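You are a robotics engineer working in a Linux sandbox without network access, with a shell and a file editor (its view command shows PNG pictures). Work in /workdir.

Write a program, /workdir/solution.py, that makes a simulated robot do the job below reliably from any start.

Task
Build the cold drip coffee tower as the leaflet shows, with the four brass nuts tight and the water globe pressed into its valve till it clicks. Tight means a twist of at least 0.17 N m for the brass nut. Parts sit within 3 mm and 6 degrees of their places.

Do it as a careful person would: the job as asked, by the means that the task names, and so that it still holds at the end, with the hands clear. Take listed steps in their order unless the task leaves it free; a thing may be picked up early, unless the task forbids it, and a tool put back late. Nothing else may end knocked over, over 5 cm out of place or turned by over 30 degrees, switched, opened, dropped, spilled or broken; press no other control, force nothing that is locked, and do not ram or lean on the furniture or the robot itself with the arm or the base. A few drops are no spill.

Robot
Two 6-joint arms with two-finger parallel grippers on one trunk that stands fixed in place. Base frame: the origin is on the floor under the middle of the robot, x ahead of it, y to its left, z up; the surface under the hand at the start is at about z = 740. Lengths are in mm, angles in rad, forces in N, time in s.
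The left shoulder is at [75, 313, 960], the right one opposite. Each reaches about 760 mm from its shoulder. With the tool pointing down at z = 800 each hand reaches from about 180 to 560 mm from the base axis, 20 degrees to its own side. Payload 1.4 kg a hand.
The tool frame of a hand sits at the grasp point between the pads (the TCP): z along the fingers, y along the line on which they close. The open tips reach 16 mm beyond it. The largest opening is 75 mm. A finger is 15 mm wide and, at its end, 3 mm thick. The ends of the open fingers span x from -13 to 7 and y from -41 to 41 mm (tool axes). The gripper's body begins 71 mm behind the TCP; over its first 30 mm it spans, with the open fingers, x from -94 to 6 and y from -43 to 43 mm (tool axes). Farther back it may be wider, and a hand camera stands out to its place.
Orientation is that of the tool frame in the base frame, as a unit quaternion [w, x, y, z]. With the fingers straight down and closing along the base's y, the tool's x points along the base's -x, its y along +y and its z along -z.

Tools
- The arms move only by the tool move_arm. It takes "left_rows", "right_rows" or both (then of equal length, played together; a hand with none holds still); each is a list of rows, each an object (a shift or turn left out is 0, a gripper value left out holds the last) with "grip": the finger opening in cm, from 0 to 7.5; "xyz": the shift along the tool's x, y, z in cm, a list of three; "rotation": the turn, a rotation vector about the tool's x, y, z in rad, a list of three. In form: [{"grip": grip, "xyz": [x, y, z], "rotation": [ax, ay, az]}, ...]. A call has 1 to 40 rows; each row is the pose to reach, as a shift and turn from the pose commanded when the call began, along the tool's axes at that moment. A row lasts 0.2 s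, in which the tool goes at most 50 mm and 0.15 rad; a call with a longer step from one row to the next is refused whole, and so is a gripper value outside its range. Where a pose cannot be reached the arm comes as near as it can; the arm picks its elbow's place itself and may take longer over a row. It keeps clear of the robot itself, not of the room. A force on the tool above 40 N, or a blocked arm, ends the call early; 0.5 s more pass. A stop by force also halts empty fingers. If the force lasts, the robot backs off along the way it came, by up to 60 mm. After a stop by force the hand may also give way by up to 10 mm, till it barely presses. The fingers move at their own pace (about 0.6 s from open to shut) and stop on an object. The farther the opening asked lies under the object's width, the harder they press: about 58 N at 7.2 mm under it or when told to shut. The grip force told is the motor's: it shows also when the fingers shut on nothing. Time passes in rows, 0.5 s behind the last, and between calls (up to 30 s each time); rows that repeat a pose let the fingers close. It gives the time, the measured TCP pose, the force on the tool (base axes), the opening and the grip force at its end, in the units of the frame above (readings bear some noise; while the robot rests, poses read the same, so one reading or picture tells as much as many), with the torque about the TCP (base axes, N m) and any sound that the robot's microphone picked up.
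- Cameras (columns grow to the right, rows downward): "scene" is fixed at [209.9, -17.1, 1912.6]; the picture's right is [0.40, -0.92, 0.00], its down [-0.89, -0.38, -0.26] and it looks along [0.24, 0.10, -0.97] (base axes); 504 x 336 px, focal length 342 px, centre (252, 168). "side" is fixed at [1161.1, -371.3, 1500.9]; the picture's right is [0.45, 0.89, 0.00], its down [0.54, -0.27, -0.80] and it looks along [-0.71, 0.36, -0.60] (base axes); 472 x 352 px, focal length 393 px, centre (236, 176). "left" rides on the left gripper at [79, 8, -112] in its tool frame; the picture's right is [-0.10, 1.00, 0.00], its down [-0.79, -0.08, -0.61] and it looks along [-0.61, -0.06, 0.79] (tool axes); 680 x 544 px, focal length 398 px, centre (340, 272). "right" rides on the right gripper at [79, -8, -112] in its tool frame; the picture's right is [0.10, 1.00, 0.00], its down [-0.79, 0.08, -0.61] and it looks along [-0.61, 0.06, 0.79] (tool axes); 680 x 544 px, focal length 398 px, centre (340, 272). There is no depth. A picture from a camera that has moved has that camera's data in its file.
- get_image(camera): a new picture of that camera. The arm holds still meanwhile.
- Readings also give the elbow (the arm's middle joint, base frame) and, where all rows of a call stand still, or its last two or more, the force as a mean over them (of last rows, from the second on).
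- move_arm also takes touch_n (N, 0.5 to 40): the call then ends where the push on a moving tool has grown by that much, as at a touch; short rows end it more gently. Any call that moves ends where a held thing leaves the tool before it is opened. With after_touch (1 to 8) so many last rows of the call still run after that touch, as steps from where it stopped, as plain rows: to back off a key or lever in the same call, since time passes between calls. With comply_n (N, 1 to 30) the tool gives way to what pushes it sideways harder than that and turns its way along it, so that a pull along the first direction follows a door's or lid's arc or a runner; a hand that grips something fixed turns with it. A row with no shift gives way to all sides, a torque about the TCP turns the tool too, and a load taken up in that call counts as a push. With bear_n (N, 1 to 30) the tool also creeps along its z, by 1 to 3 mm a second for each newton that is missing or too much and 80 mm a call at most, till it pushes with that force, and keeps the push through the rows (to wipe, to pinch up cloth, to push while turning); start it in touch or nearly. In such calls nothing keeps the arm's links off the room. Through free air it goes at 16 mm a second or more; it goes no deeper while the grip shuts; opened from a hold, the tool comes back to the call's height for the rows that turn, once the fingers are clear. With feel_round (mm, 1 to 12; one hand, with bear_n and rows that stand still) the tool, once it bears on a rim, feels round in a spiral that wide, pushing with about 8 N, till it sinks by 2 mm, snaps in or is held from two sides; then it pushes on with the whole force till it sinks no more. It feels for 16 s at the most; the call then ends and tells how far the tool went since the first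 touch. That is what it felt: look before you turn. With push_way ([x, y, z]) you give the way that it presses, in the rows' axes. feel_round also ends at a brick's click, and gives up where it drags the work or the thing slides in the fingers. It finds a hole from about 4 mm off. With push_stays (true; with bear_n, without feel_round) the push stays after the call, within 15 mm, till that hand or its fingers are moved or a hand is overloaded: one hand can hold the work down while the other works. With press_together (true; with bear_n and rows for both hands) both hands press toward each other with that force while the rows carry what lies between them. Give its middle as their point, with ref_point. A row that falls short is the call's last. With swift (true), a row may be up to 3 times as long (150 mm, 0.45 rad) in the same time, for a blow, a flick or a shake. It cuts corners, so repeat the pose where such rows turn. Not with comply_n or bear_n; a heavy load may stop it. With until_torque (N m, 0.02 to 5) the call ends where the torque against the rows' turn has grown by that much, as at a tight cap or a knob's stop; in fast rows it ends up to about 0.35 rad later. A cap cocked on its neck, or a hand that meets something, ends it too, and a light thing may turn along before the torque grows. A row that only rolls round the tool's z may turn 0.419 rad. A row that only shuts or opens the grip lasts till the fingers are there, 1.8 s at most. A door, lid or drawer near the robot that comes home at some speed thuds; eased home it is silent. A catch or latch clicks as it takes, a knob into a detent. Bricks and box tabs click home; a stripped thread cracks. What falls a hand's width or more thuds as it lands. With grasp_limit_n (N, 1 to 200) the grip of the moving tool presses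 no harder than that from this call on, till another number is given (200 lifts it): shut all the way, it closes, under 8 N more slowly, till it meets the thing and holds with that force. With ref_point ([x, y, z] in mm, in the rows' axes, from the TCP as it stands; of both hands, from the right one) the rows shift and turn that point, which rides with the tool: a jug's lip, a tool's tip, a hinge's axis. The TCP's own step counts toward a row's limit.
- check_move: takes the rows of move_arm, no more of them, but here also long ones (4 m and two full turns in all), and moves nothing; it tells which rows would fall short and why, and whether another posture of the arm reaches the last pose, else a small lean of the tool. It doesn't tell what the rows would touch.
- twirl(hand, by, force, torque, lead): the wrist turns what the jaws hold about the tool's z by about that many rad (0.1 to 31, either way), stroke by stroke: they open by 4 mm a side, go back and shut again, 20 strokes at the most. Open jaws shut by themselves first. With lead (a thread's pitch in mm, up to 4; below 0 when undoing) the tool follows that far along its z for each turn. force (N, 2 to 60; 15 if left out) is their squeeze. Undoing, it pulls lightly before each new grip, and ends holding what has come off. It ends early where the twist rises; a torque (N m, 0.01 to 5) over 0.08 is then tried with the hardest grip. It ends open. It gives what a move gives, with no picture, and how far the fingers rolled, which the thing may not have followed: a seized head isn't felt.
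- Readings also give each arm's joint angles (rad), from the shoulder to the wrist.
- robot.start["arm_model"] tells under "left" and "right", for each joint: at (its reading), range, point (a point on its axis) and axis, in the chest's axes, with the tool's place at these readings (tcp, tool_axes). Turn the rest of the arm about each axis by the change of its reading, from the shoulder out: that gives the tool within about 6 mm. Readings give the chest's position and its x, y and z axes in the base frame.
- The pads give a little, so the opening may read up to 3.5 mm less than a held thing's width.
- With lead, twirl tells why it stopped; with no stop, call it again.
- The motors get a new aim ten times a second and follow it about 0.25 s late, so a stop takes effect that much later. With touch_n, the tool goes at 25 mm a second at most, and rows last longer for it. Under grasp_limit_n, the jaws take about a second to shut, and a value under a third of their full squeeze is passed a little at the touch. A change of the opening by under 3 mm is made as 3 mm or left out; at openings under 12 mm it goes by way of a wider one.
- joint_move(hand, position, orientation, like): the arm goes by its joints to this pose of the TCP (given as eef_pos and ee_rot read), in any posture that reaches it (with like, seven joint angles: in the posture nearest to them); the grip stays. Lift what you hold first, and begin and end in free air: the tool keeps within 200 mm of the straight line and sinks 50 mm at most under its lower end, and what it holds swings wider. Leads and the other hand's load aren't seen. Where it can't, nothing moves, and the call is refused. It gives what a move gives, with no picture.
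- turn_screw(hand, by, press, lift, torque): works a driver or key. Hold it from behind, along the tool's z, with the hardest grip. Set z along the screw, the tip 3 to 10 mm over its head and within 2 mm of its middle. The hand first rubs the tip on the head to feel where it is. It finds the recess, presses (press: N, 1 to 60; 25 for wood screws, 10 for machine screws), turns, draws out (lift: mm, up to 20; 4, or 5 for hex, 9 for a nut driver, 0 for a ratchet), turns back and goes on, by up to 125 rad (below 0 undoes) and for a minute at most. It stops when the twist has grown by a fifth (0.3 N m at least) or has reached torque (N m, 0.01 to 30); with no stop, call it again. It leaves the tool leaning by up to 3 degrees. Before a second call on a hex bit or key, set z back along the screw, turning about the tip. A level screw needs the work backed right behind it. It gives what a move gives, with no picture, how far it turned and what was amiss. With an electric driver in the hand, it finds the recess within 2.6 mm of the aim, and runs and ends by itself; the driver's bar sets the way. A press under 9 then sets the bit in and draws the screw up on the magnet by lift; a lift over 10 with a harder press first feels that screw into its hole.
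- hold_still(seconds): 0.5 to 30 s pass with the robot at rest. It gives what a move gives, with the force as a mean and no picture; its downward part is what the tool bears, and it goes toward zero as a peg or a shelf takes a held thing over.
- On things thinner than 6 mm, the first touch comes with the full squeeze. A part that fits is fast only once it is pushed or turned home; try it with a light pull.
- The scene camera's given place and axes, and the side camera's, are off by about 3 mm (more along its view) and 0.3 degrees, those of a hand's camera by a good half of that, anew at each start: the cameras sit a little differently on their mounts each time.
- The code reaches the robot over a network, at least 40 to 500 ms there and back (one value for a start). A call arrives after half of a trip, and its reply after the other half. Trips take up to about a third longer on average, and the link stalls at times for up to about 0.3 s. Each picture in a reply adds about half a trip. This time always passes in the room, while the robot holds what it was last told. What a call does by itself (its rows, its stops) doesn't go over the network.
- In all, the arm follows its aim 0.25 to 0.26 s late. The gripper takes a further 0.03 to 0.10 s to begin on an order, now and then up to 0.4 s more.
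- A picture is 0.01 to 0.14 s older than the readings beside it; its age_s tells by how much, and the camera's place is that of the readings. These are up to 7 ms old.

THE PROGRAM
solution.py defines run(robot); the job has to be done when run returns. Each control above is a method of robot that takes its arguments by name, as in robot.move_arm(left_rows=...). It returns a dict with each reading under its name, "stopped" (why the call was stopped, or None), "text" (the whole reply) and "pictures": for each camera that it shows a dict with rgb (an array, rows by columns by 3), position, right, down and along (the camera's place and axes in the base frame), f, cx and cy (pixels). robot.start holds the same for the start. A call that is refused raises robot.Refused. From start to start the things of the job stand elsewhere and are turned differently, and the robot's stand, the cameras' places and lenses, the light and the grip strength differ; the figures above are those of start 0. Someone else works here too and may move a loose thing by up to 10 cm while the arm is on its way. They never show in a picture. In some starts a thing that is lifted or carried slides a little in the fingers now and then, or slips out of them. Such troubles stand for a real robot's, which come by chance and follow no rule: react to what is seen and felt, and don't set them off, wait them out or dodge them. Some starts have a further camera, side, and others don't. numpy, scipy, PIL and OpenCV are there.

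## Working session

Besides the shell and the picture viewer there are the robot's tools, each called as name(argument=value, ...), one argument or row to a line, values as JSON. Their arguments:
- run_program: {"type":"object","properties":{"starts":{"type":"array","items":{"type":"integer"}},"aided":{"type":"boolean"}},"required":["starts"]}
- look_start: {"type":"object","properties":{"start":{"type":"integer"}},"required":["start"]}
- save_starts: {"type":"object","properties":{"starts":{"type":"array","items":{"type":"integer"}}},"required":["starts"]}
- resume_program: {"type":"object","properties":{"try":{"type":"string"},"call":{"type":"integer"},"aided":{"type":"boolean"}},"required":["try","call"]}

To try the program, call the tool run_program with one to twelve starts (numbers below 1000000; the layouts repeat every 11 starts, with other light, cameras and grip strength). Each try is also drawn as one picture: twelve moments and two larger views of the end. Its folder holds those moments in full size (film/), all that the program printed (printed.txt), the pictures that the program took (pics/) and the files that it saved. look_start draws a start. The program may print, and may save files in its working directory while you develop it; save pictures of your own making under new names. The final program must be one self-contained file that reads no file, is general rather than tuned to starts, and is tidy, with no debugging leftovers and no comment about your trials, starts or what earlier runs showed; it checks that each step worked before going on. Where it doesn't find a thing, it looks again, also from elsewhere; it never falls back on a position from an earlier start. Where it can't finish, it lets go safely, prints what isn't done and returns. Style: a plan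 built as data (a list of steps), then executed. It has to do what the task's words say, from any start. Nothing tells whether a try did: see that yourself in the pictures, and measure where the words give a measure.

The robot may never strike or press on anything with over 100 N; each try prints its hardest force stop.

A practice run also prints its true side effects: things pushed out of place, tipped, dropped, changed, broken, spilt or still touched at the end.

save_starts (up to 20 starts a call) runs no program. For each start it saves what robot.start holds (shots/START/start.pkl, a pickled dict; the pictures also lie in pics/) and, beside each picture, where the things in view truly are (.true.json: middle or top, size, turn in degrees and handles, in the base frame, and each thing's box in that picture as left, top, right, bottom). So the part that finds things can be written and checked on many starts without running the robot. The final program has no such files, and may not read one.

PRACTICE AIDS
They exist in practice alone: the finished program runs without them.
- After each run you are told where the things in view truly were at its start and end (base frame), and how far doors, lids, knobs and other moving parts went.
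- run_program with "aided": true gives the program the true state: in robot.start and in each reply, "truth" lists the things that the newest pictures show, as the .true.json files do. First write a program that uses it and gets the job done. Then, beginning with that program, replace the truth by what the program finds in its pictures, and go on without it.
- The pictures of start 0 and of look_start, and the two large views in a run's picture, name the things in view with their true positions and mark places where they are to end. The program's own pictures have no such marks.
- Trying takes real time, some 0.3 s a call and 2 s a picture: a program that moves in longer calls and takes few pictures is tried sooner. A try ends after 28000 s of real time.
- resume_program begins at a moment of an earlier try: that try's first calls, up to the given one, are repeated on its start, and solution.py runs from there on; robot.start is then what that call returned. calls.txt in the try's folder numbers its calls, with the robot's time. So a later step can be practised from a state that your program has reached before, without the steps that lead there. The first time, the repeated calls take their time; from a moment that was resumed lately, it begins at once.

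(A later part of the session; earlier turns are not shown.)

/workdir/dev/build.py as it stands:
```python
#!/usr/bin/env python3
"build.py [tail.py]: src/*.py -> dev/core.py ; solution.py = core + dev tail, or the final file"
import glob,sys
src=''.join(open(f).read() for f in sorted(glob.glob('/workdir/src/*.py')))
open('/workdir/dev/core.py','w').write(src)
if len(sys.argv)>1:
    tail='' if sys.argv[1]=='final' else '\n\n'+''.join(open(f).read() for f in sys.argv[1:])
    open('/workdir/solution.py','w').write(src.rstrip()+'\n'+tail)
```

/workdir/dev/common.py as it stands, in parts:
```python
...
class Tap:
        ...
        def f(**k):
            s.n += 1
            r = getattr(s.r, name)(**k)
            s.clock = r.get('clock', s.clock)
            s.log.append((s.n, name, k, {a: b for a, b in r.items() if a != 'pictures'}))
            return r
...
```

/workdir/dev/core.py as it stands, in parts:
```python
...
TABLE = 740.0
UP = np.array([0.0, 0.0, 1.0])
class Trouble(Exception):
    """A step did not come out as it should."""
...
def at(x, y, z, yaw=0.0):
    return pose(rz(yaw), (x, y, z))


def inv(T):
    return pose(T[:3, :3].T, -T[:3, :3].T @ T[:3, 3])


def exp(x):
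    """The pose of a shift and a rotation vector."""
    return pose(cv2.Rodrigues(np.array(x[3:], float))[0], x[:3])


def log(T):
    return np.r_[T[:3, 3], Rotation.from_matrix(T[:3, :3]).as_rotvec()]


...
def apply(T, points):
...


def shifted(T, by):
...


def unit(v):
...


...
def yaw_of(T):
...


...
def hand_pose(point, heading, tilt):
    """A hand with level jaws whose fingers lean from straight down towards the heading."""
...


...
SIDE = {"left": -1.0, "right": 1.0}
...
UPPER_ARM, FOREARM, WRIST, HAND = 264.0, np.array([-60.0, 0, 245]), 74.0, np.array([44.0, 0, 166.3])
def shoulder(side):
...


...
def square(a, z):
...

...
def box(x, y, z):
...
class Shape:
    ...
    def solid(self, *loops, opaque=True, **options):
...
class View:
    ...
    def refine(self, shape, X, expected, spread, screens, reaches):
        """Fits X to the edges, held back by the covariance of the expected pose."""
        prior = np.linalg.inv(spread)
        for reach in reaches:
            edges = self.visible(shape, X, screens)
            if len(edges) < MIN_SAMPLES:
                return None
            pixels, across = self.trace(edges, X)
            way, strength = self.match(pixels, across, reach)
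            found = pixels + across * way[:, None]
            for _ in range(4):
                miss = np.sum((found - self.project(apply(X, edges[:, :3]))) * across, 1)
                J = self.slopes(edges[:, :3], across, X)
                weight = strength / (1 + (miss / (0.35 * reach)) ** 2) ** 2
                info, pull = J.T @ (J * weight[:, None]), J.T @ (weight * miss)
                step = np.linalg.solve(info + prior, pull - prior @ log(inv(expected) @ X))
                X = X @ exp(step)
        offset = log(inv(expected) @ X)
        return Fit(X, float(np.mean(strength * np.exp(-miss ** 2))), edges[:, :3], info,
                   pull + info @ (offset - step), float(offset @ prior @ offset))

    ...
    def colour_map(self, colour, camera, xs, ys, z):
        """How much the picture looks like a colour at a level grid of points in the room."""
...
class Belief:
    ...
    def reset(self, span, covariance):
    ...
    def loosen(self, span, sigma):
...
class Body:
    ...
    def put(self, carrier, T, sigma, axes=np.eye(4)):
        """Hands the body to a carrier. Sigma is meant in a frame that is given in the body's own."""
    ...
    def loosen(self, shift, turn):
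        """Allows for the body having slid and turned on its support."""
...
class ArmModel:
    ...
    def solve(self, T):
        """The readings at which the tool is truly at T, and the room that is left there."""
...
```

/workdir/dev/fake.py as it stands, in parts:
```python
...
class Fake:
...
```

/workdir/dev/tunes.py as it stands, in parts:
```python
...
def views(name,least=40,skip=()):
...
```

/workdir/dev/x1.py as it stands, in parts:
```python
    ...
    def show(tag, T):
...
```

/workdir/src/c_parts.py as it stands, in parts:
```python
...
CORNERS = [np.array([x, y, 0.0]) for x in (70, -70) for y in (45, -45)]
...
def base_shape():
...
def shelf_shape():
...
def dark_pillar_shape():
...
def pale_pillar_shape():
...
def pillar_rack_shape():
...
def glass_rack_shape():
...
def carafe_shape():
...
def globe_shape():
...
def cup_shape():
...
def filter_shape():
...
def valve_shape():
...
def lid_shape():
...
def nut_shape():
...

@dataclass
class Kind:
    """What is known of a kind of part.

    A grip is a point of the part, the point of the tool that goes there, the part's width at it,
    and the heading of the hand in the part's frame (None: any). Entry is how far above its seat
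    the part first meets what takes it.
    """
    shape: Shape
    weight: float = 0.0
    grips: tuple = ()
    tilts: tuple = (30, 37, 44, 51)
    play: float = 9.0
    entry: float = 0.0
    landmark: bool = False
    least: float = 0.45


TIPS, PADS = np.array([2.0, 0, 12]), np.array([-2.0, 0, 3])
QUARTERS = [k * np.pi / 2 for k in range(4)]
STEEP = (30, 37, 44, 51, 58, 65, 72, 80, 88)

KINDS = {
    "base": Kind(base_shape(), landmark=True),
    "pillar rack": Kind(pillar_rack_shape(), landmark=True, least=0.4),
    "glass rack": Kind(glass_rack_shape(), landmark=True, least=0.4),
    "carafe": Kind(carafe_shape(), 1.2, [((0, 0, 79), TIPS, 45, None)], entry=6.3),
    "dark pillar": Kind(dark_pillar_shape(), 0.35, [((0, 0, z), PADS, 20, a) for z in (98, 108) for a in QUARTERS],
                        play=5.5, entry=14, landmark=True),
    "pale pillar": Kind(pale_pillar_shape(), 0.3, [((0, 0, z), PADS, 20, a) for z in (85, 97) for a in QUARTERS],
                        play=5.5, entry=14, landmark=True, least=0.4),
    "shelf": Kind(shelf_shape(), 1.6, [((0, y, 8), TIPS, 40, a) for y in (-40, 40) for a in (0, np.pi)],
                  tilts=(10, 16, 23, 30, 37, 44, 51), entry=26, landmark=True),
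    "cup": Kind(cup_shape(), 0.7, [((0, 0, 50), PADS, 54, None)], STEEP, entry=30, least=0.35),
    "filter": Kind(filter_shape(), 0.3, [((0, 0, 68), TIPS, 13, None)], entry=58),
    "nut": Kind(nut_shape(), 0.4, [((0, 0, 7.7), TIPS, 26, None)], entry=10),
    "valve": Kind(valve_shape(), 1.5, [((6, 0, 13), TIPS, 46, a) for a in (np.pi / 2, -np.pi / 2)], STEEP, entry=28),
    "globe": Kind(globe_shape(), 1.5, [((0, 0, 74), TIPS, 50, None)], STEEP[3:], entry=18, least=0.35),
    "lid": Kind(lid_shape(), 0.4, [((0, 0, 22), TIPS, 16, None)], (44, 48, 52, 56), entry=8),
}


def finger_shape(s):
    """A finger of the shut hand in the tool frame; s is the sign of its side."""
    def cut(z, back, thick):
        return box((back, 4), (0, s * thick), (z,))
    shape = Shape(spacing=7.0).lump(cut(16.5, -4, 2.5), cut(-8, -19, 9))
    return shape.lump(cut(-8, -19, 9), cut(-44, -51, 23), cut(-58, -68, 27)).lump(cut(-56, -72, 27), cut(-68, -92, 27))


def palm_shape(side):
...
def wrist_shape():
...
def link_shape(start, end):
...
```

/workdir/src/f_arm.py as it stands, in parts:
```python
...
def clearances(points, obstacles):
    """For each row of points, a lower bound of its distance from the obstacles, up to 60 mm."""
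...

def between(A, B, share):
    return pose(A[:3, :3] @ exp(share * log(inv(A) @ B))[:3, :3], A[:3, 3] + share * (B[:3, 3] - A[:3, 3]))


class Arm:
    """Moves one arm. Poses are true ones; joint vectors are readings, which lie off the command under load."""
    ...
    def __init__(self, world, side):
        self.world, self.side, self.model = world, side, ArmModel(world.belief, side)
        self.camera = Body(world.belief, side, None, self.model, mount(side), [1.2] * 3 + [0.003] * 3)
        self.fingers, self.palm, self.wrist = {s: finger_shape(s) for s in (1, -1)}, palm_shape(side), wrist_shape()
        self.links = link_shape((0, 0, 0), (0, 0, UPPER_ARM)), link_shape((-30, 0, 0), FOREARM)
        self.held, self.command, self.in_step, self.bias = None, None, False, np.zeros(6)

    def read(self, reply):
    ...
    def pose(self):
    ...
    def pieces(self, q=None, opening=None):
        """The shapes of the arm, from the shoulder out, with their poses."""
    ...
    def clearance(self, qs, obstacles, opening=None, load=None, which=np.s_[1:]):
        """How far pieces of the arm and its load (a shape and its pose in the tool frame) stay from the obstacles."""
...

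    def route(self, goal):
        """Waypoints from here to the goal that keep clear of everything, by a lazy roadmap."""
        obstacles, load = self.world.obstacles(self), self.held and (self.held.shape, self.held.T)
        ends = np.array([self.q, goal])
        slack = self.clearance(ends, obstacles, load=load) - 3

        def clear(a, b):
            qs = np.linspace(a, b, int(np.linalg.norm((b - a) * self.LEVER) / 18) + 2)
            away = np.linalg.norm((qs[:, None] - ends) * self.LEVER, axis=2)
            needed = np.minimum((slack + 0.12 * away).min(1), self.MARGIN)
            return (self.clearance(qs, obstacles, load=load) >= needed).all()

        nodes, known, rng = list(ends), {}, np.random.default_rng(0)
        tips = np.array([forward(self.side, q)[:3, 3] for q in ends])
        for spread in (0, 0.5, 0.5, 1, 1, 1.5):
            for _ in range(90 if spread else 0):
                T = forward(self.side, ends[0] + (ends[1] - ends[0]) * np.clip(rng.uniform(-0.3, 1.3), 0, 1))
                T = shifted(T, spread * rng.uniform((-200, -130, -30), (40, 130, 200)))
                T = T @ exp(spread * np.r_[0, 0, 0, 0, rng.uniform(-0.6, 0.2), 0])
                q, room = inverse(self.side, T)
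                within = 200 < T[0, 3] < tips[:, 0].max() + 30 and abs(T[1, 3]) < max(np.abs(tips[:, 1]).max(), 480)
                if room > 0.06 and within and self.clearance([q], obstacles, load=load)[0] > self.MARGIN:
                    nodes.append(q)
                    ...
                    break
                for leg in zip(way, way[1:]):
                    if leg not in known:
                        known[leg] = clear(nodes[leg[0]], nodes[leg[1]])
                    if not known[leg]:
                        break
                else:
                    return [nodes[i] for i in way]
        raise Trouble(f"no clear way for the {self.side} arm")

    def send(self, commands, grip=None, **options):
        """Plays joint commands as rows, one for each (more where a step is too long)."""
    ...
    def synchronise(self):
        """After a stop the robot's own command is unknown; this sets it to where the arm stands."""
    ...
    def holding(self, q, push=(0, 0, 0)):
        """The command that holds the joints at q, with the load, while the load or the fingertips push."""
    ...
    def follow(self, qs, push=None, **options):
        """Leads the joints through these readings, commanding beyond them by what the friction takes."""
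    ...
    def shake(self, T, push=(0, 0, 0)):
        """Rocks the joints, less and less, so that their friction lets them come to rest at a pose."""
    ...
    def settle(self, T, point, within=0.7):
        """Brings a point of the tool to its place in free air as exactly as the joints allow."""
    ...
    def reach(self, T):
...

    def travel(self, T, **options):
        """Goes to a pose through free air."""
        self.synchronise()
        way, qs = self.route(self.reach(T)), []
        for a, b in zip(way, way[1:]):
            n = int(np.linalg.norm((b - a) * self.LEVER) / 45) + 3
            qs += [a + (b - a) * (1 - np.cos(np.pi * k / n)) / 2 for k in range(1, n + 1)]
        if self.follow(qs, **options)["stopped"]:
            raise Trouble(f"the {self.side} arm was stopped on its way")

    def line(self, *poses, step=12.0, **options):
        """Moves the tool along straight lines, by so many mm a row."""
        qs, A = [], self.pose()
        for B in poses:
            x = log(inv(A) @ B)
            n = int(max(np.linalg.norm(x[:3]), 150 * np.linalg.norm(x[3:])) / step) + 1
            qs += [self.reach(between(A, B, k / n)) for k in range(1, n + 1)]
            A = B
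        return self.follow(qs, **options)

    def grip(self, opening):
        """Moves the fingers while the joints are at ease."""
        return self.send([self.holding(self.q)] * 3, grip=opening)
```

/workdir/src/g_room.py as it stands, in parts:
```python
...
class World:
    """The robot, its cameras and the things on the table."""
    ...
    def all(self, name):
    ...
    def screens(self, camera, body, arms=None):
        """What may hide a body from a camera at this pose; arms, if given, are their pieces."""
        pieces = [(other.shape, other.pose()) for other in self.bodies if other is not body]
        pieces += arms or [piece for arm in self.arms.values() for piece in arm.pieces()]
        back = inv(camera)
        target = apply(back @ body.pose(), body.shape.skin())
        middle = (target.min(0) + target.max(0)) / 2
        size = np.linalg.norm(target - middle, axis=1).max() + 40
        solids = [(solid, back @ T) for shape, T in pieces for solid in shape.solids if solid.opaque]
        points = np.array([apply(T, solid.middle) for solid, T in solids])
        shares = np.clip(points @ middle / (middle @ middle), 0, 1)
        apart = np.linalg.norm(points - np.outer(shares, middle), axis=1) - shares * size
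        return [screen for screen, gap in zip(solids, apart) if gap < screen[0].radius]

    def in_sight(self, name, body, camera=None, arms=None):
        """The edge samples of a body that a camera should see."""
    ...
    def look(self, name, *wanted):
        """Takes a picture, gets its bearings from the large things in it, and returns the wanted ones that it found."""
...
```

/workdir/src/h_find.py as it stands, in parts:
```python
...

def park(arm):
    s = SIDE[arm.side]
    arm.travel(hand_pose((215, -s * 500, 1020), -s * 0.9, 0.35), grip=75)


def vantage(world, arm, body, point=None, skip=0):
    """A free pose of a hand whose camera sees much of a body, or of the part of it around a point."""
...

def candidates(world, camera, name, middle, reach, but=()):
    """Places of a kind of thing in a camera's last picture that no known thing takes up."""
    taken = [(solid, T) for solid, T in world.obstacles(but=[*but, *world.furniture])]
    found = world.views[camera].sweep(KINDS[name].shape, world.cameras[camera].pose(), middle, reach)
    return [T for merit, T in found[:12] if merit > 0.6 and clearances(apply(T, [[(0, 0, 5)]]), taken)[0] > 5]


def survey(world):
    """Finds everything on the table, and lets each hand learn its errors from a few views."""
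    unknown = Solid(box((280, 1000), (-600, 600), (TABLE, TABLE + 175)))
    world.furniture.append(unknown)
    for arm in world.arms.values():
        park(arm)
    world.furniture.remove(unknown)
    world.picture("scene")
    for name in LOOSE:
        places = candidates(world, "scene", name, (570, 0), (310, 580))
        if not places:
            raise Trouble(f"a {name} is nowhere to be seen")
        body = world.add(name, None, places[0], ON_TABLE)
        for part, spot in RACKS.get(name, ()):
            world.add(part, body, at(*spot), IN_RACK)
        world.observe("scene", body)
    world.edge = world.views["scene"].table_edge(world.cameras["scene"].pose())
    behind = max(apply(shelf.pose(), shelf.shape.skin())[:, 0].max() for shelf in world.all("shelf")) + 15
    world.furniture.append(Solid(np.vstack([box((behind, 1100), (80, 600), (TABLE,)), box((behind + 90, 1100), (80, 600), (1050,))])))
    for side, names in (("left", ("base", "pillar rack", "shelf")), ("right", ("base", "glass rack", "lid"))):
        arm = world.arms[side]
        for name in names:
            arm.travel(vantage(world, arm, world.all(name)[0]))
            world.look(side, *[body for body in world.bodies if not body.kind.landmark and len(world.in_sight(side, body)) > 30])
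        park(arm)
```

View /workdir/v/b.png

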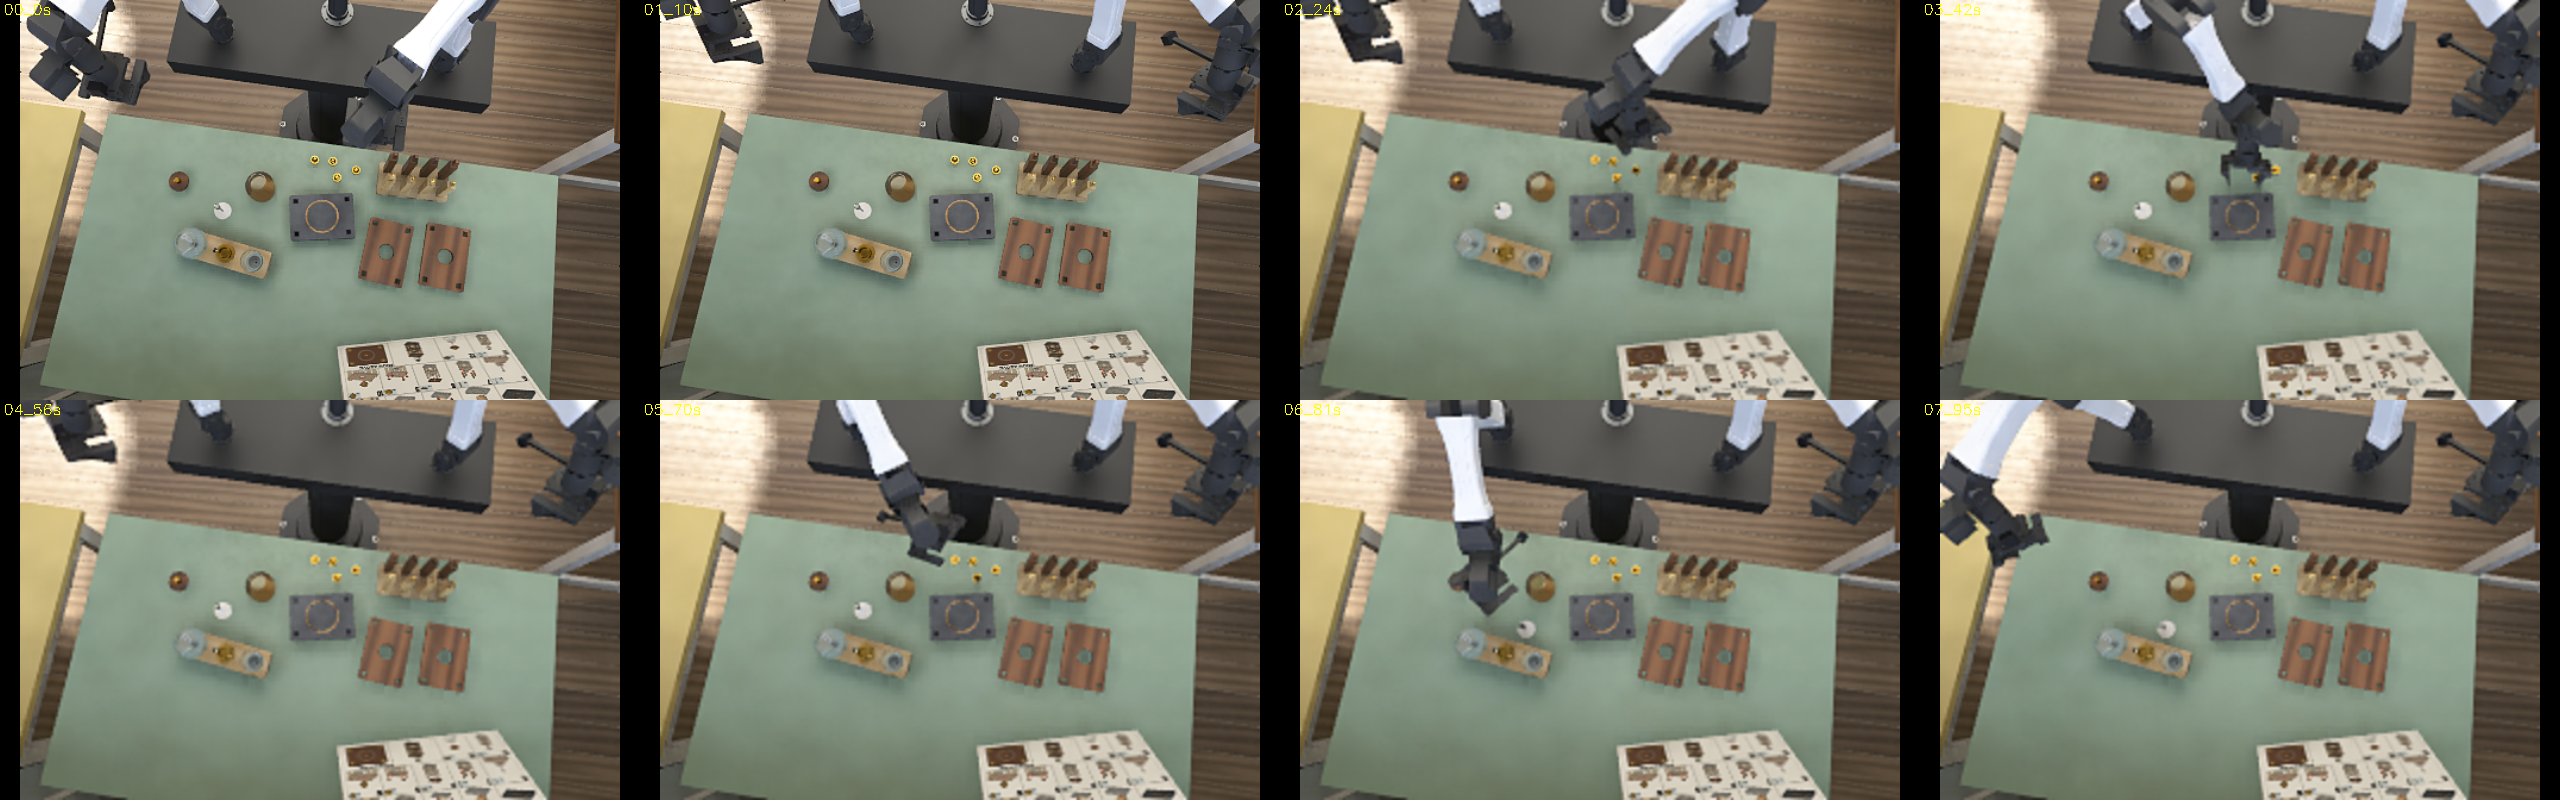

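```bash
cd /workdir && python3 - <<'EOF'
s=open('src/c_parts.py').read()
a=s.index('@dataclass');b=s.index('def finger_shape')
s=s[:a]+'''@dataclass
class Kind:
    """What is known of a kind of part.

    A grip is a point of the part, the point of the tool that goes there, and the hand's heading in
    the part's frame; width is the part's width there and play the room left beside each finger.
    Entry is how far above its seat the part first meets what takes it, and push the force that
    seats it. Least is the share of its edges that a picture must show.
    """
    shape: Shape
    weight: float = 0.0
    width: float = 0.0
    grips: tuple = ()
    tilts: tuple = (16, 23, 30, 37, 44, 51)
    play: float = 9.0
    entry: float = 0.0
    push: float = 2.0
    landmark: bool = False
    least: float = 0.45


TIPS, PADS = np.array([2.0, 0, 12]), np.array([-2.0, 0, 3])
STEEP = (23, 30, 37, 44, 51, 58, 65, 72, 80, 88)

KINDS = {
    "base": Kind(base_shape(), landmark=True),
    "pillar rack": Kind(pillar_rack_shape(), landmark=True),
    "glass rack": Kind(glass_rack_shape(), landmark=True),
    "carafe": Kind(carafe_shape(), 1.2, 46, [((0, 0, 77), TIPS, 0)], entry=6.3, least=0.4),
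    "dark pillar": Kind(dark_pillar_shape(), 0.35, 20, [((0, 0, z), PADS, 0) for z in (95, 108)], STEEP, 6.5, 14, 4, True),
    "pale pillar": Kind(pale_pillar_shape(), 0.3, 20, [((0, 0, z), PADS, 0) for z in (84, 97)], STEEP, 6.5, 14, 4, True),
    "shelf": Kind(shelf_shape(), 1.6, 40, [((0, y, 8), TIPS, 0) for y in (-40, 40)], entry=26, push=3, landmark=True),
    "cup": Kind(cup_shape(), 0.7, 55, [((0, 0, 50), PADS, 0)], STEEP, entry=30),
    "filter": Kind(filter_shape(), 0.3, 14, [((0, 0, 68), TIPS, 0)], entry=58, push=1),
    "nut": Kind(nut_shape(), 0.4, 24, [((0, 0, 7.7), TIPS, 0)], play=7, entry=10),
    "valve": Kind(valve_shape(), 1.5, 46, [((6, 0, 13), TIPS, a) for a in (np.pi / 2, -np.pi / 2)], STEEP, entry=28),
    "globe": Kind(globe_shape(), 1.5, 52, [((0, 0, 76), TIPS, 0)], STEEP[3:], entry=18, least=0.38),
    "lid": Kind(lid_shape(), 0.4, 16, [((0, 0, 22), TIPS, 0)], (40, 44, 48, 52, 56), entry=8),
}


'''+s[b:]
open('src/c_parts.py','w').write(s)

s=open('src/f_arm.py').read()
s=s.replace('''    def route(self, goal):
        """Waypoints from here to the goal that keep clear of everything, by a lazy roadmap."""
''','''    def route(self, goal, rounds):
        """Waypoints from here to the goal that keep clear of everything, by a lazy roadmap; None if there are none."""
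''')
s=s.replace("for spread in (0, 0.5, 0.5, 1, 1, 1.5):","for spread in (0, 0.5, 0.5, 1, 1, 1.5)[:rounds]:")
s=s.replace('''        raise Trouble(f"no clear way for the {self.side} arm")
''','''        return None
''')
a=s.index('    def travel(');b=s.index('    def line(')
s=s[:a]+'''    def travel(self, T, **options):
        """Goes to a pose through free air; the other arm makes way if it has to."""
        goal, other, way = self.reach(T), self.world.other(self), None
        if not other.parked and self.clearance([goal], solids(other.pieces()))[0] > 50:
            way = self.route(goal, 2)
        if way is None:
            other.park(self)
            way = self.route(goal, 6)
        self.ride(way, **options)

    def park(self, first=None):
        """Goes to the side, out of the way and out of the scene camera's view; first is an arm that waits for this."""
        if not self.parked:
            s = SIDE[self.side]
            T = hand_pose((215, -s * 500, 1020), -s * 0.9, 0.35)
            if first:
                self.ride(self.route(self.reach(T), 6))
            else:
                self.travel(T)
            self.parked = True

    def ride(self, way, **options):
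        if way is None:
            raise Trouble(f"no clear way for the {self.side} arm")
        self.synchronise()
        self.parked, qs = False, []
        for a, b in zip(way, way[1:]):
            n = int(np.linalg.norm((b - a) * self.LEVER) / 45) + 3
            qs += [a + (b - a) * (1 - np.cos(np.pi * k / n)) / 2 for k in range(1, n + 1)]
        if self.follow(qs, **options)["stopped"]:
            raise Trouble(f"the {self.side} arm was stopped on its way")

'''+s[b:]
s=s.replace("self.held, self.command, self.in_step, self.bias = None, None, False, np.zeros(6)","self.held, self.command, self.in_step, self.parked, self.bias = None, None, False, False, np.zeros(6)")
s=s.replace('''def between(A, B, share):''','''def solids(pieces):
    return [(solid, T) for shape, T in pieces for solid in shape.solids]


def between(A, B, share):''')
s=s.replace('''    def grip(self, opening):
        """Moves the fingers while the joints are at ease."""
        return self.send([self.holding(self.q)] * 3, grip=opening)
''','''    def rise(self, height, **options):
        self.synchronise()
        return self.line(shifted(self.pose(), height * UP), **options)

    def grip(self, opening):
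        """Moves the fingers while the joints are at ease."""
        self.synchronise()
        return self.send([self.holding(self.q)] * 3, grip=opening)
''')
open('src/f_arm.py','w').write(s)

s=open('src/g_room.py').read()
s=s.replace('''        return [(solid, np.eye(4)) for solid in self.furniture if solid not in but] + \\
               [(solid, T) for shape, T in pieces for solid in shape.solids]
''','''        return [(solid, np.eye(4)) for solid in self.furniture if solid not in but] + solids(pieces)
''')
s=s.replace('''        solids = [(solid, back @ T) for shape, T in pieces for solid in shape.solids if solid.opaque]
        points = np.array([apply(T, solid.middle) for solid, T in solids])''','''        screens = [(solid, back @ T) for solid, T in solids(pieces) if solid.opaque]
        points = np.array([apply(T, solid.middle) for solid, T in screens])''').replace("zip(solids, apart)","zip(screens, apart)")
open('src/g_room.py','w').write(s)

s=open('src/h_find.py').read()
a=s.index('def park(');b=s.index('def candidates')
s=s[:a]+'''def worth(world, arm, q, bodies, point, radius):
    """How well a hand's camera sees these bodies around a point, with the joints at q."""
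    camera, arms = arm.model.pose(q) @ arm.camera.T, world.other(arm).pieces() + arm.pieces(q)
    seen = [np.sum(np.linalg.norm(apply(body.pose(), world.in_sight(arm.side, body, camera, arms)[:, :3]) - point, axis=1) < radius)
            for body in bodies]
    return np.prod(seen) ** (1 / len(seen)) / max(np.linalg.norm(camera[:3, 3] - point), 200)


def face(world, arm, bodies, point=None, radius=200, seed=0, avoid=()):
    """Brings a hand's camera to where it sees these bodies well, unless it does so already."""
    point = apply(bodies[0].pose(), bodies[0].shape.skin().mean(0)) if point is None else point
    obstacles, lens = world.obstacles(arm) + list(avoid), world.views[arm.side]
    radial = np.arctan2(*(point - shoulder(arm.side))[1::-1])
    rng, choices = np.random.default_rng(seed), []
    for k in range(1200):
        T = hand_pose((0, 0, 0), radial + rng.uniform(-0.9, 0.9), rng.uniform(0, 1.3))
        ray = unit(np.r_[(rng.uniform((140, 70), (540, 200)) - lens.centre) / lens.f, 1])
        T = shifted(T, point - apply(T @ arm.camera.T, ray * rng.uniform(220, 400)))
        q, room = arm.model.solve(T)
        if room > 0.15 and T[0, 3] > 200 and arm.clearance([q], obstacles)[0] > 52:
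            choices.append((worth(world, arm, q, bodies, point, radius) / (1 + np.linalg.norm(q - arm.q) / 6), k, T))
            if len(choices) == 25:
                break
    if not choices:
        raise Trouble(f"no view of the {bodies[0].name} for the {arm.side} hand")
    stay = not seed and arm.clearance([arm.q], obstacles)[0] > 35
    if not stay or worth(world, arm, arm.q, bodies, point, radius) < 0.8 * max(choices)[0]:
        arm.travel(max(choices)[2])


'''+s[b:]
s=s.replace("        park(arm)\n    world.furniture.remove","        arm.ride(arm.route(arm.reach(arm.rest), 6), grip=75)\n        arm.parked = True\n    world.furniture.remove")
s=s.replace("arm.travel(vantage(world, arm, world.all(name)[0]))","face(world, arm, world.all(name)[:1])").replace("        park(arm)","        arm.park()")
open('src/h_find.py','w').write(s)
s=open('src/f_arm.py').read()
a=s.index('    def travel(');b=s.index('    def ride(')
s=s[:a]+'''    def travel(self, T, **options):
        """Goes to a pose through free air; the other arm makes way if it has to."""
        goal, other, way = self.reach(T), self.world.other(self), None
        if not other.parked and self.clearance([goal], solids(other.pieces()))[0] > 50:
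            way = self.route(goal, 2)
        if way is None:
            other.park()
        self.ride(way or self.route(goal, 6), **options)

    def park(self, **options):
        """Goes to the side, out of the other arm's way and out of the scene camera's view."""
        if not self.parked:
            s = SIDE[self.side]
            self.ride(self.route(self.reach(hand_pose((215, -s * 500, 1020), -s * 0.9, 0.35)), 6), **options)
            self.parked = True

'''+s[b:]
open('src/f_arm.py','w').write(s)
s=open('src/h_find.py').read()
s=s.replace("        arm.ride(arm.route(arm.reach(arm.rest), 6), grip=75)\n        arm.parked = True\n","        arm.park(grip=75)\n")
open('src/h_find.py','w').write(s)
EOF
cat > src/i_hand.py <<'EOF'


# ------------------------------------------------------------------- picking up and putting down

IN_HAND = [0.8, 0.4, 0.8, 0.008, 0.02, 0.008]
SEATED = [0.5, 0.5, 0.4, 0.004, 0.004, 0.01]


def turns(shape):
    """The turns about its axis that leave a shape as it was."""
    return [at(0, 0, 0, a) for a in np.arange(0, 2 * np.pi - 1e-3, shape.period or np.pi / 12)]


def headroom(body, grip):
    """How far the hand must rise from a grip for its fingers to be above the part."""
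    return body.shape.skin()[:, 2].max() - grip[2, 3] + 20


def strain(arm, T, lift, opening, obstacles, bound=np.inf):
    """How hard it is for a hand to come straight down to a pose; infinite where it can't, or beyond the bound."""
    qs, rooms = zip(*(arm.model.solve(shifted(T, height * UP)) for height in (4, lift / 2, lift)))
    cost = 0.08 / max(min(rooms), 1e-3) + 0.4 * (qs[0][4] - np.pi / 2) ** 2 + 0.15 * qs[0][5] ** 2
    if min(rooms) < 0.07 or cost > bound:
        return np.inf
    fingers = arm.clearance(qs[:2], obstacles, opening, which=np.s_[4:]).min()
    rest = arm.clearance(qs, obstacles, which=np.s_[1:4]).min()
    return cost + 2.5 / fingers + 8 / rest if fingers > 2 and rest > 5 else np.inf


def easiest(arm, poses, lift, opening, obstacles):
    """The least strain among these tool poses, and which of them has it."""
    best = np.inf, 0
    for k in np.argsort([-arm.model.solve(T)[1] for T in poses]):
        best = min(best, (strain(arm, poses[k], lift, opening, obstacles, best[0]), k))
    return best


def choose_grip(world, body, seat, arms):
    """The cost, arm and tool pose (in the part's frame) that best suit both where a part is and its seat."""
    kind, obstacles, choices = body.kind, world.obstacles(but=[body]), []
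    opening, symmetries = kind.width + 2 * kind.play, turns(body.shape)
    for arm, (point, tip, heading), tilt in itertools.product(arms, kind.grips, np.radians(kind.tilts)):
        grip = hand_pose(point, heading, tilt) @ at(*-tip)
        grips, lift = [turn @ grip for turn in symmetries], max(headroom(body, grip), kind.entry + 14)
        cost = 0.3 * tilt + easiest(arm, [seat @ G for G in grips], lift, opening, obstacles)[0]
        if cost < min(choices, default=[np.inf])[0]:
            more, k = easiest(arm, [body.pose() @ G for G in grips], lift, opening, obstacles)
            choices.append((cost + more, len(choices), arm, grips[k]))
    cost, _, arm, grip = min(choices, default=(np.inf, 0, None, None))
    return cost, arm, grip


def pick(world, arm, body, grip):
    kind = body.kind
    lift = max(headroom(body, grip), kind.entry + 14)
    arm.travel(shifted(body.pose() @ grip, lift * UP), grip=kind.width + 2 * kind.play)
    body.loosen(0.7, 0.005)
    if not world.look(arm.side, body):
        raise Trouble(f"the {body.name} is not where it was")
    arm.line(shifted(body.pose() @ grip, 18 * UP), step=7)
    world.look(arm.side, body)
    arm.line(body.pose() @ grip, step=4)
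    miss = log(inv(body.pose() @ grip) @ arm.pose())
    note("pick miss", miss[:3], np.degrees(miss[3:]))
    if np.linalg.norm(miss[:3]) > 1.2:
        arm.settle(body.pose() @ grip, TIPS, 1.0)
    arm.grip(0)
    miss = log(inv(body.pose() @ grip) @ arm.pose())
    note("closed", arm.opening, miss[:3], np.degrees(miss[3:]))
    if not -5 < arm.opening - kind.width < 3:
        arm.grip(kind.width + 2 * kind.play)
        arm.rise(lift)
        raise Trouble(f"the fingers missed the {body.name}")
    grip = grip @ exp(miss * (1, 0, 1, 0, 1, 0))
    body.put(arm.model, inv(grip), IN_HAND, grip)
    arm.held = body
    arm.rise(kind.entry + 14, step=4)
    note("lifted", arm.opening, arm.force)
    if arm.opening < kind.width - 6:
        raise Trouble(f"the {body.name} slipped from the fingers")


def align(world, arm, support, seat):
    """Holds a part just above its seat, watched by both hands' cameras. Returns a function for the tool's pose there."""
    body, other = arm.held, world.other(arm)
    kind, obstacles = body.kind, world.obstacles(but=[body])

    def goal(height=0.0):
        return shifted((support.pose() if support else np.eye(4)) @ seat @ inv(body.T), height * UP)

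    symmetries = turns(body.shape)
    poses = [goal() @ body.T @ turn @ inv(body.T) for turn in symmetries]
    lift = max(headroom(body, inv(body.T)), kind.entry + 14)
    seat = seat @ symmetries[easiest(arm, poses, lift, kind.width + 2 * kind.play, obstacles)[1]]
    arm.travel(goal(kind.entry + 14))
    body.belief.loosen(body.span, [0.3] * 3 + [0.005] * 3)
    world.look(arm.side, *filter(None, (support, body)))
    if support:
        point = apply(support.pose() @ seat, body.shape.skin()[:, 2].min() * UP + kind.entry * UP)
        face(world, other, [body, support], point, max(60, kind.width * 2), avoid=solids(arm.pieces(arm.reach(goal()))))
        world.look(other.side, support, body)
    arm.line(goal(kind.entry + 5), step=4)
    arm.settle(goal(kind.entry + 5), apply(body.T, body.shape.skin()[:, 2].min() * UP))
    if support:
        world.look(other.side, support, body)
        world.look(arm.side, support, body)
        miss = log(inv(goal(kind.entry + 5) @ body.T) @ body.pose())
        note("aligned", miss[:3], np.degrees(miss[3:]))
        if np.hypot(*miss[:2]) > 1.0:
            arm.settle(goal(kind.entry + 5), apply(body.T, body.shape.skin()[:, 2].min() * UP))
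    return seat, goal


def lower(arm, goal):
    """Lowers the held part into its seat, rocking it where it sticks. Returns how far it stays above."""
    kind = arm.held.kind

    def gap():
        miss = log(inv(goal() @ arm.held.T) @ arm.held.pose())
        note("gap", miss[:3], np.degrees(miss[3:]), arm.force)
        return miss[2]

    arm.line(goal(), step=2.5)
    for force in kind.push * np.array([0.5, 1, 1, 1.5, 1.5]):
        before = gap()
        arm.shake(goal(max(before - 2, 0)), -force * UP)
        if gap() < 1.2 or (force >= kind.push and gap() > before - 0.4):
            break
    arm.send([arm.holding(arm.q)] * 2)
    return gap()


def release(arm, support, seat):
    body = arm.held
    lift = headroom(body, inv(body.T))
    body.put(support, seat, SEATED)
    arm.held = None
    arm.grip(body.kind.width + 2 * body.kind.play)
    arm.rise(lift, step=6)


def place(world, arm, support, seat):
    body = arm.held
    seat, goal = align(world, arm, support, seat)
    lower(arm, goal)
    release(arm, support, seat)
    body.belief.loosen(body.span, [1, 1, 2 if support else 0, 0.01, 0.01, 0.02])
    world.look(arm.side, body)
    if support:
        world.look(world.other(arm).side, body)
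    miss = log(inv(seat) @ body.T)
    note("placed", body.name, miss[:3], np.degrees(miss[3:]))


def fit(world, name, support, seat):
    """Fetches a part and sets it into its seat on the support."""
    loose = [body for body in world.all(name) if not body.fitted]
    loose = sorted(loose, key=lambda body: np.linalg.norm(body.pose()[:2, 3] - support.pose()[:2, 3]))[:2]
    (cost, arm, grip), body = min(((choose_grip(world, body, support.pose() @ seat, world.arms.values()), body) for body in loose),
                                  key=lambda choice: choice[0][0])
    if cost == np.inf:
        raise Trouble(f"no grip takes the {name} to its place")
    note("fit", name, arm.side, cost, np.degrees(np.arccos(-grip[2, 2])))
    pick(world, arm, body, grip)
    place(world, arm, support, seat)
    body.fitted = True
    return body
EOF
cat > src/j_base.py <<'EOF'


# ------------------------------------------------------------- bringing the base within reach

SITE, SITE_YAW = np.array([412.0, 0.0]), -1.05


def track(A, B):
    return [between(A, B, share) for share in np.linspace(0, 1, 9)]


def facing(base):
    """The base's pose with its long axis to the robot's right, as the leaflet has it."""
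    return base.pose() @ at(0, 0, 0, np.pi * (base.pose()[1, 0] > 0))


def choose_site(world, base):
    """The place nearest to the one that suits both arms to which the base can slide, once the nuts are aside."""
    obstacles, skin = world.obstacles(but=[base, world.table, *world.all("nut")]), base.shape.skin()
    now = clearances(apply(base.pose(), skin)[None], obstacles)[0]
    offsets = sorted(box(range(0, 120, 12), range(-48, 60, 12), range(-36, 24, 12)), key=np.linalg.norm)
    for dx, dy, turn in offsets:
        site = at(*SITE + (dx, dy), TABLE, SITE_YAW + np.radians(turn))
        if apply(site, skin)[:, 0].min() > world.edge - 15:
            room = clearances(np.array([apply(T, skin) for T in track(facing(base), site)]), obstacles)
            if room[-1] > 18 and room.min() > min(now - 2, 8):
                return site
    raise Trouble("the base is hemmed in")


def move_aside(world, nut, lane):
    """Puts a nut on a free spot of the table, clear of the lane."""
    camera, xs, ys = world.cameras["scene"].pose(), np.arange(world.edge + 50, 560, 10), np.arange(-540, 540, 10.0)
    bare = cv2.blur(world.views["scene"].colour_map("table", camera, xs, ys, TABLE), (7, 7)) > 0.6
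    spots = np.array([(xs[i], ys[j], TABLE) for i, j in np.argwhere(bare)])
    room = clearances(spots[:, None] + 5 * UP, world.obstacles(but=[nut, world.table]) + lane)
    spots = sorted(spots[room > 55], key=lambda spot: np.linalg.norm(spot - nut.pose()[:3, 3]))
    choices = [(choose_grip(world, nut, at(*spot), world.arms.values()), spot) for spot in spots[:48:8]]
    (cost, arm, grip), spot = min(choices, key=lambda choice: choice[0][0], default=((np.inf, None, None), None))
    if cost == np.inf:
        raise Trouble("no free spot for a nut")
    note("aside", arm.side, cost, spot, np.degrees(np.arccos(-grip[2, 2])))
    pick(world, arm, nut, grip)
    place(world, arm, None, at(*spot))


def drag(world, base, site):
    """Spreads the fingers inside the base's ring and slides it to the site."""
    obstacles, choices = world.obstacles(but=[base]), []
    for arm, tilt, heading in itertools.product(world.arms.values(), np.radians((16, 26, 36, 44, 51)), np.arange(0, 6.28, 0.2)):
        grip = hand_pose((0, 0, 24.5), heading, tilt) @ at(-6, 0, -16)
        bound = min(choices, default=[np.inf])[0]
        cost = 0.3 * tilt
        for T in track(facing(base), site)[::2]:
            cost += strain(arm, T @ grip, 30, 75, obstacles, bound - cost) if cost < bound else np.inf
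        choices.append((cost, len(choices), arm, inv(base.pose()) @ facing(base) @ grip))
    cost, _, arm, grip = min(choices)
    if cost == np.inf:
        raise Trouble("the base is out of reach")
    note("drag", arm.side, cost, np.degrees(np.arccos(-grip[2, 2])))
    arm.travel(shifted(base.pose() @ grip, 35 * UP), grip=56)
    base.loosen(0.7, 0.005)
    if not world.look(arm.side, base):
        raise Trouble("the base is not where it was")
    arm.line(base.pose() @ grip, step=4)
    arm.shake(base.pose() @ grip, -2 * UP)
    arm.send([arm.command] * 3, grip=75)
    note("spread", arm.opening, log(inv(base.pose() @ grip) @ arm.pose()))
    start, end = arm.pose(), site @ inv(facing(base)) @ base.pose() @ grip
    hold, pull = inv(start) @ base.pose(), np.zeros(3)
    steps = int(max(np.linalg.norm(end[:3, 3] - start[:3, 3]) / 12, abs(log(inv(start) @ end)[5]) / 0.12)) + 1
    for k in range(1, steps + 4):
        T = between(start, end, min(k / steps, 1))
        arm.line(T, step=5, push=pull - 4 * UP)
        lag = T[:3, 3] - arm.pose()[:3, 3]
        note("lag", lag, np.degrees(log(inv(T) @ arm.pose())[3:]), pull, arm.opening)
        if lag[2] < -5:
            break
        pull = pull + 0.25 * lag * (1, 1, 0)
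    T = arm.pose() @ hold
    base.put(None, at(*T[:2, 3], TABLE, yaw_of(T)), [5, 5, 0.15, 0.001, 0.001, 0.15])
    arm.grip(56)
    arm.rise(35, step=6)
    world.look(arm.side, base)
    note("base at", base.pose()[:3, 3], np.degrees(yaw_of(facing(base))), site[:3, 3], np.degrees(yaw_of(site)))


def bring_base(world):
    base = world.all("base")[0]
    site = choose_site(world, base)
    lane = solids((base.shape, T) for T in track(facing(base), site))
    for nut in sorted(world.all("nut"), key=lambda nut: nut.pose()[0, 3]):
        if clearances(apply(nut.pose(), [[5 * UP]]), lane)[0] < 40:
            move_aside(world, nut, lane)
    drag(world, base, site)
    base.T, base.fitted = facing(base), True
    world.belief.reset(base.span, np.diag(np.square([1, 1, 0.15, 0.001, 0.001, 0.01])))
    return base
EOF
cat > src/z_plan.py <<'EOF'


# ---------------------------------------------------------------------------------- the plan
# A step is a label, a skill, the kind of part, the label of what it sits on, and its seat there.

PLAN = [
    ("carafe", fit, "carafe", "base", at(0, 0, 24)),
    *[(f"dark pillar {k}", fit, "dark pillar", "base", at(*CORNERS[k] + 24 * UP)) for k in (0, 2, 1, 3)],
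    ("lower shelf", fit, "shelf", "base", at(0, 0, 144)),
    ("cup", fit, "cup", "lower shelf", at(0, 0, 12)),
    ("filter", fit, "filter", "cup", at(0, 0, 4)),
    *[(f"pale pillar {k}", fit, "pale pillar", f"dark pillar {k}", at(0, 0, 132)) for k in (0, 2, 1, 3)],
    ("upper shelf", fit, "shelf", "base", at(0, 0, 266)),
    *[(f"nut {k}", fit, "nut", f"pale pillar {k}", at(0, 0, 122)) for k in range(4)],
    ("valve", fit, "valve", "base", at(0, 0, 278)),
    ("globe", fit, "globe", "valve", at(0, 0, 21)),
    ("lid", fit, "lid", "globe", at(0, 0, 76.5)),
]
EOF
cat > dev/dry.py <<'EOF'
"dry run of the whole plan with perfect perception: tests the planners"
import sys,core
from fake import *
T0=time.time()
def note(*a):
    if a[0] in('fit','aside','drag','base at'): print(f'  [{time.time()-T0:.0f}s t{R.t:.0f}]',*[round(float(x),2) if isinstance(x,(float,np.floating)) else x for x in a],flush=True)
core.note=note
core.World.look=lambda w,name,*wanted:list(wanted)
core.Arm.FRICTION=np.zeros(6);core.Arm.STIFFNESS=np.ones(6)*1e12
def grip(arm,opening):
    if opening==0: opening=R.width
    arm.synchronise();return arm.send([arm.q],grip=opening)
core.Arm.grip=grip
_pick=core.pick
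def pick(w,arm,body,g): R.width=body.kind.width;_pick(w,arm,body,g)
core.pick=pick
for st in map(int,sys.argv[1:]):
    R=Fake(st);w=World(R);print('start',st)
    try:
        survey(w);done={'base':bring_base(w)}
        for label,skill,name,on,seat in PLAN: done[label]=skill(w,name,done[on],seat)
    except Trouble as e:
        import traceback;print('TROUBLE',e,[f.name for f in traceback.extract_tb(e.__traceback__)])
EOF
python3 dev/build.py; cd dev; time python3 dry.py 0
```

```text
start 0
  [16s t39] aside left 1.25 [334. 120. 740.] 16.0
  [40s t67] aside right 1.32 [ 334. -100.  740.] 16.0
TROUBLE no clear way for the left arm ['<module>', 'bring_base', 'move_aside', 'pick', 'pick', 'travel', 'park', 'ride']
real	0m57.671s
user	1m29.288s
sys	0m0.108s
```

```bash
cd /workdir/dev; export OMP_NUM_THREADS=1 OPENBLAS_NUM_THREADS=1; python3 -m cProfile -s cumtime dry.py 0 | head -45 | cut -c1-130; python3 - <<'EOF'
from an import *
for n,s in [('finger',finger_shape(1)),('palm',palm_shape('left')),('wrist',wrist_shape()),('link',link_shape((-30,0,0),FOREARM))]+[(k,v.shape) for k,v in KINDS.items()]: print(n,len(s.skin()),[len(x.planes) for x in s.solids],end='; ')
EOF
```

```text
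start 0
  [18s t39] aside left 1.25 [334. 120. 740.] 16.0
  [44s t67] aside right 1.32 [ 334. -100.  740.] 16.0
TROUBLE no clear way for the left arm ['<module>', 'bring_base', 'move_aside', 'pick', 'pick', 'travel', 'park', 'ride']
         35432577 function calls (35412633 primitive calls) in 63.308 seconds

   Ordered by: cumulative time

   ncalls  tottime  percall  cumtime  percall filename:lineno(function)
    416/1    0.003    0.000   63.309   63.309 {built-in method builtins.exec}
        1    0.000    0.000   63.309   63.309 dry.py:1(<module>)
        1    0.000    0.000   56.839   56.839 core.py:1410(bring_base)
        2    0.003    0.002   56.830   28.415 core.py:1353(move_aside)
     6709    0.162    0.000   48.974    0.007 core.py:838(clearance)
     6803   15.536    0.002   37.103    0.005 core.py:783(clearances)
       12    0.138    0.011   33.431    2.786 core.py:847(route)
        8    0.000    0.000   32.236    4.029 core.py:957(travel)
        2    0.000    0.000   31.265   15.632 dry.py:15(pick)
        2    0.000    0.000   31.265   15.632 core.py:1208(pick)
      591    0.028    0.000   31.059    0.053 core.py:853(clear)
      257    0.018    0.000   25.184    0.098 core.py:1185(easiest)
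       12    0.013    0.001   25.093    2.091 core.py:1193(choose_grip)
     6168    0.044    0.000   22.636    0.004 core.py:1174(strain)
       12    0.000    0.000   19.776    1.648 core.py:966(park)
   408925    0.108    0.000   13.987    0.000 einsumfunc.py:1057(einsum)
   408925   13.879    0.000   13.879    0.000 {built-in method numpy._core._multiarray_umath.c_einsum}
    57724    0.136    0.000   13.272    0.000 core.py:725(joint_errors)
    57724    0.358    0.000   13.137    0.000 core.py:720(levers)
   175577    4.333    0.000   11.191    0.000 core.py:112(frames)
    31985    0.136    0.000   10.880    0.000 core.py:832(pieces)
    25509    0.101    0.000   10.632    0.000 core.py:746(solve)
    32215    0.271    0.000   10.430    0.000 core.py:732(frames)
    24672    0.036    0.000    7.848    0.000 core.py:1176(<genexpr>)
    57967    0.394    0.000    6.948    0.000 core.py:128(screws)
        1    0.001    0.001    5.667    5.667 core.py:1131(survey)
    85395    0.062    0.000    5.510    0.000 core.py:124(forward)
    42333    1.101    0.000    4.700    0.000 core.py:203(distance)
   610216    4.419    0.000    4.419    0.000 {method 'reduce' of 'numpy.ufunc' objects}
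   116167    1.195    0.000    4.152    0.000 numeric.py:1556(cross)
  1562615    1.477    0.000    4.004    0.000 core.py:42(pose)
    49383    0.025    0.000    3.620    0.000 {method 'max' of 'numpy.ndarray' objects}
    49474    0.015    0.000    3.595    0.000 _methods.py:41(_amax)
  1972447    2.359    0.000    3.243    0.000 _twodim_base_impl.py:176(eye)
        6    0.021    0.004    3.018    0.503 core.py:1102(face)
   348781    0.714    0.000    2.626    0.000 numeric.py:1482(moveaxis)
finger 435 [6, 8, 6]; palm 371 [6, 6, 6, 14, 6]; wrist 176 [6, 6]; link 93 [11]; base 766 [22]; pillar rack 570 [22]; glass rack 738 [22]; carafe 384 [110, 38]; dark pillar 167 [6, 10, 10]; pale pillar 127 [6, 6, 14]; shelf 570 [22]; cup 382 [38, 38, 74]; filter 63 [38, 14, 34]; nut 36 [38, 74]; valve 159 [38, 38, 74, 18]; globe 370 [110, 38, 38]; lid 125 [38, 42, 38]; 
```

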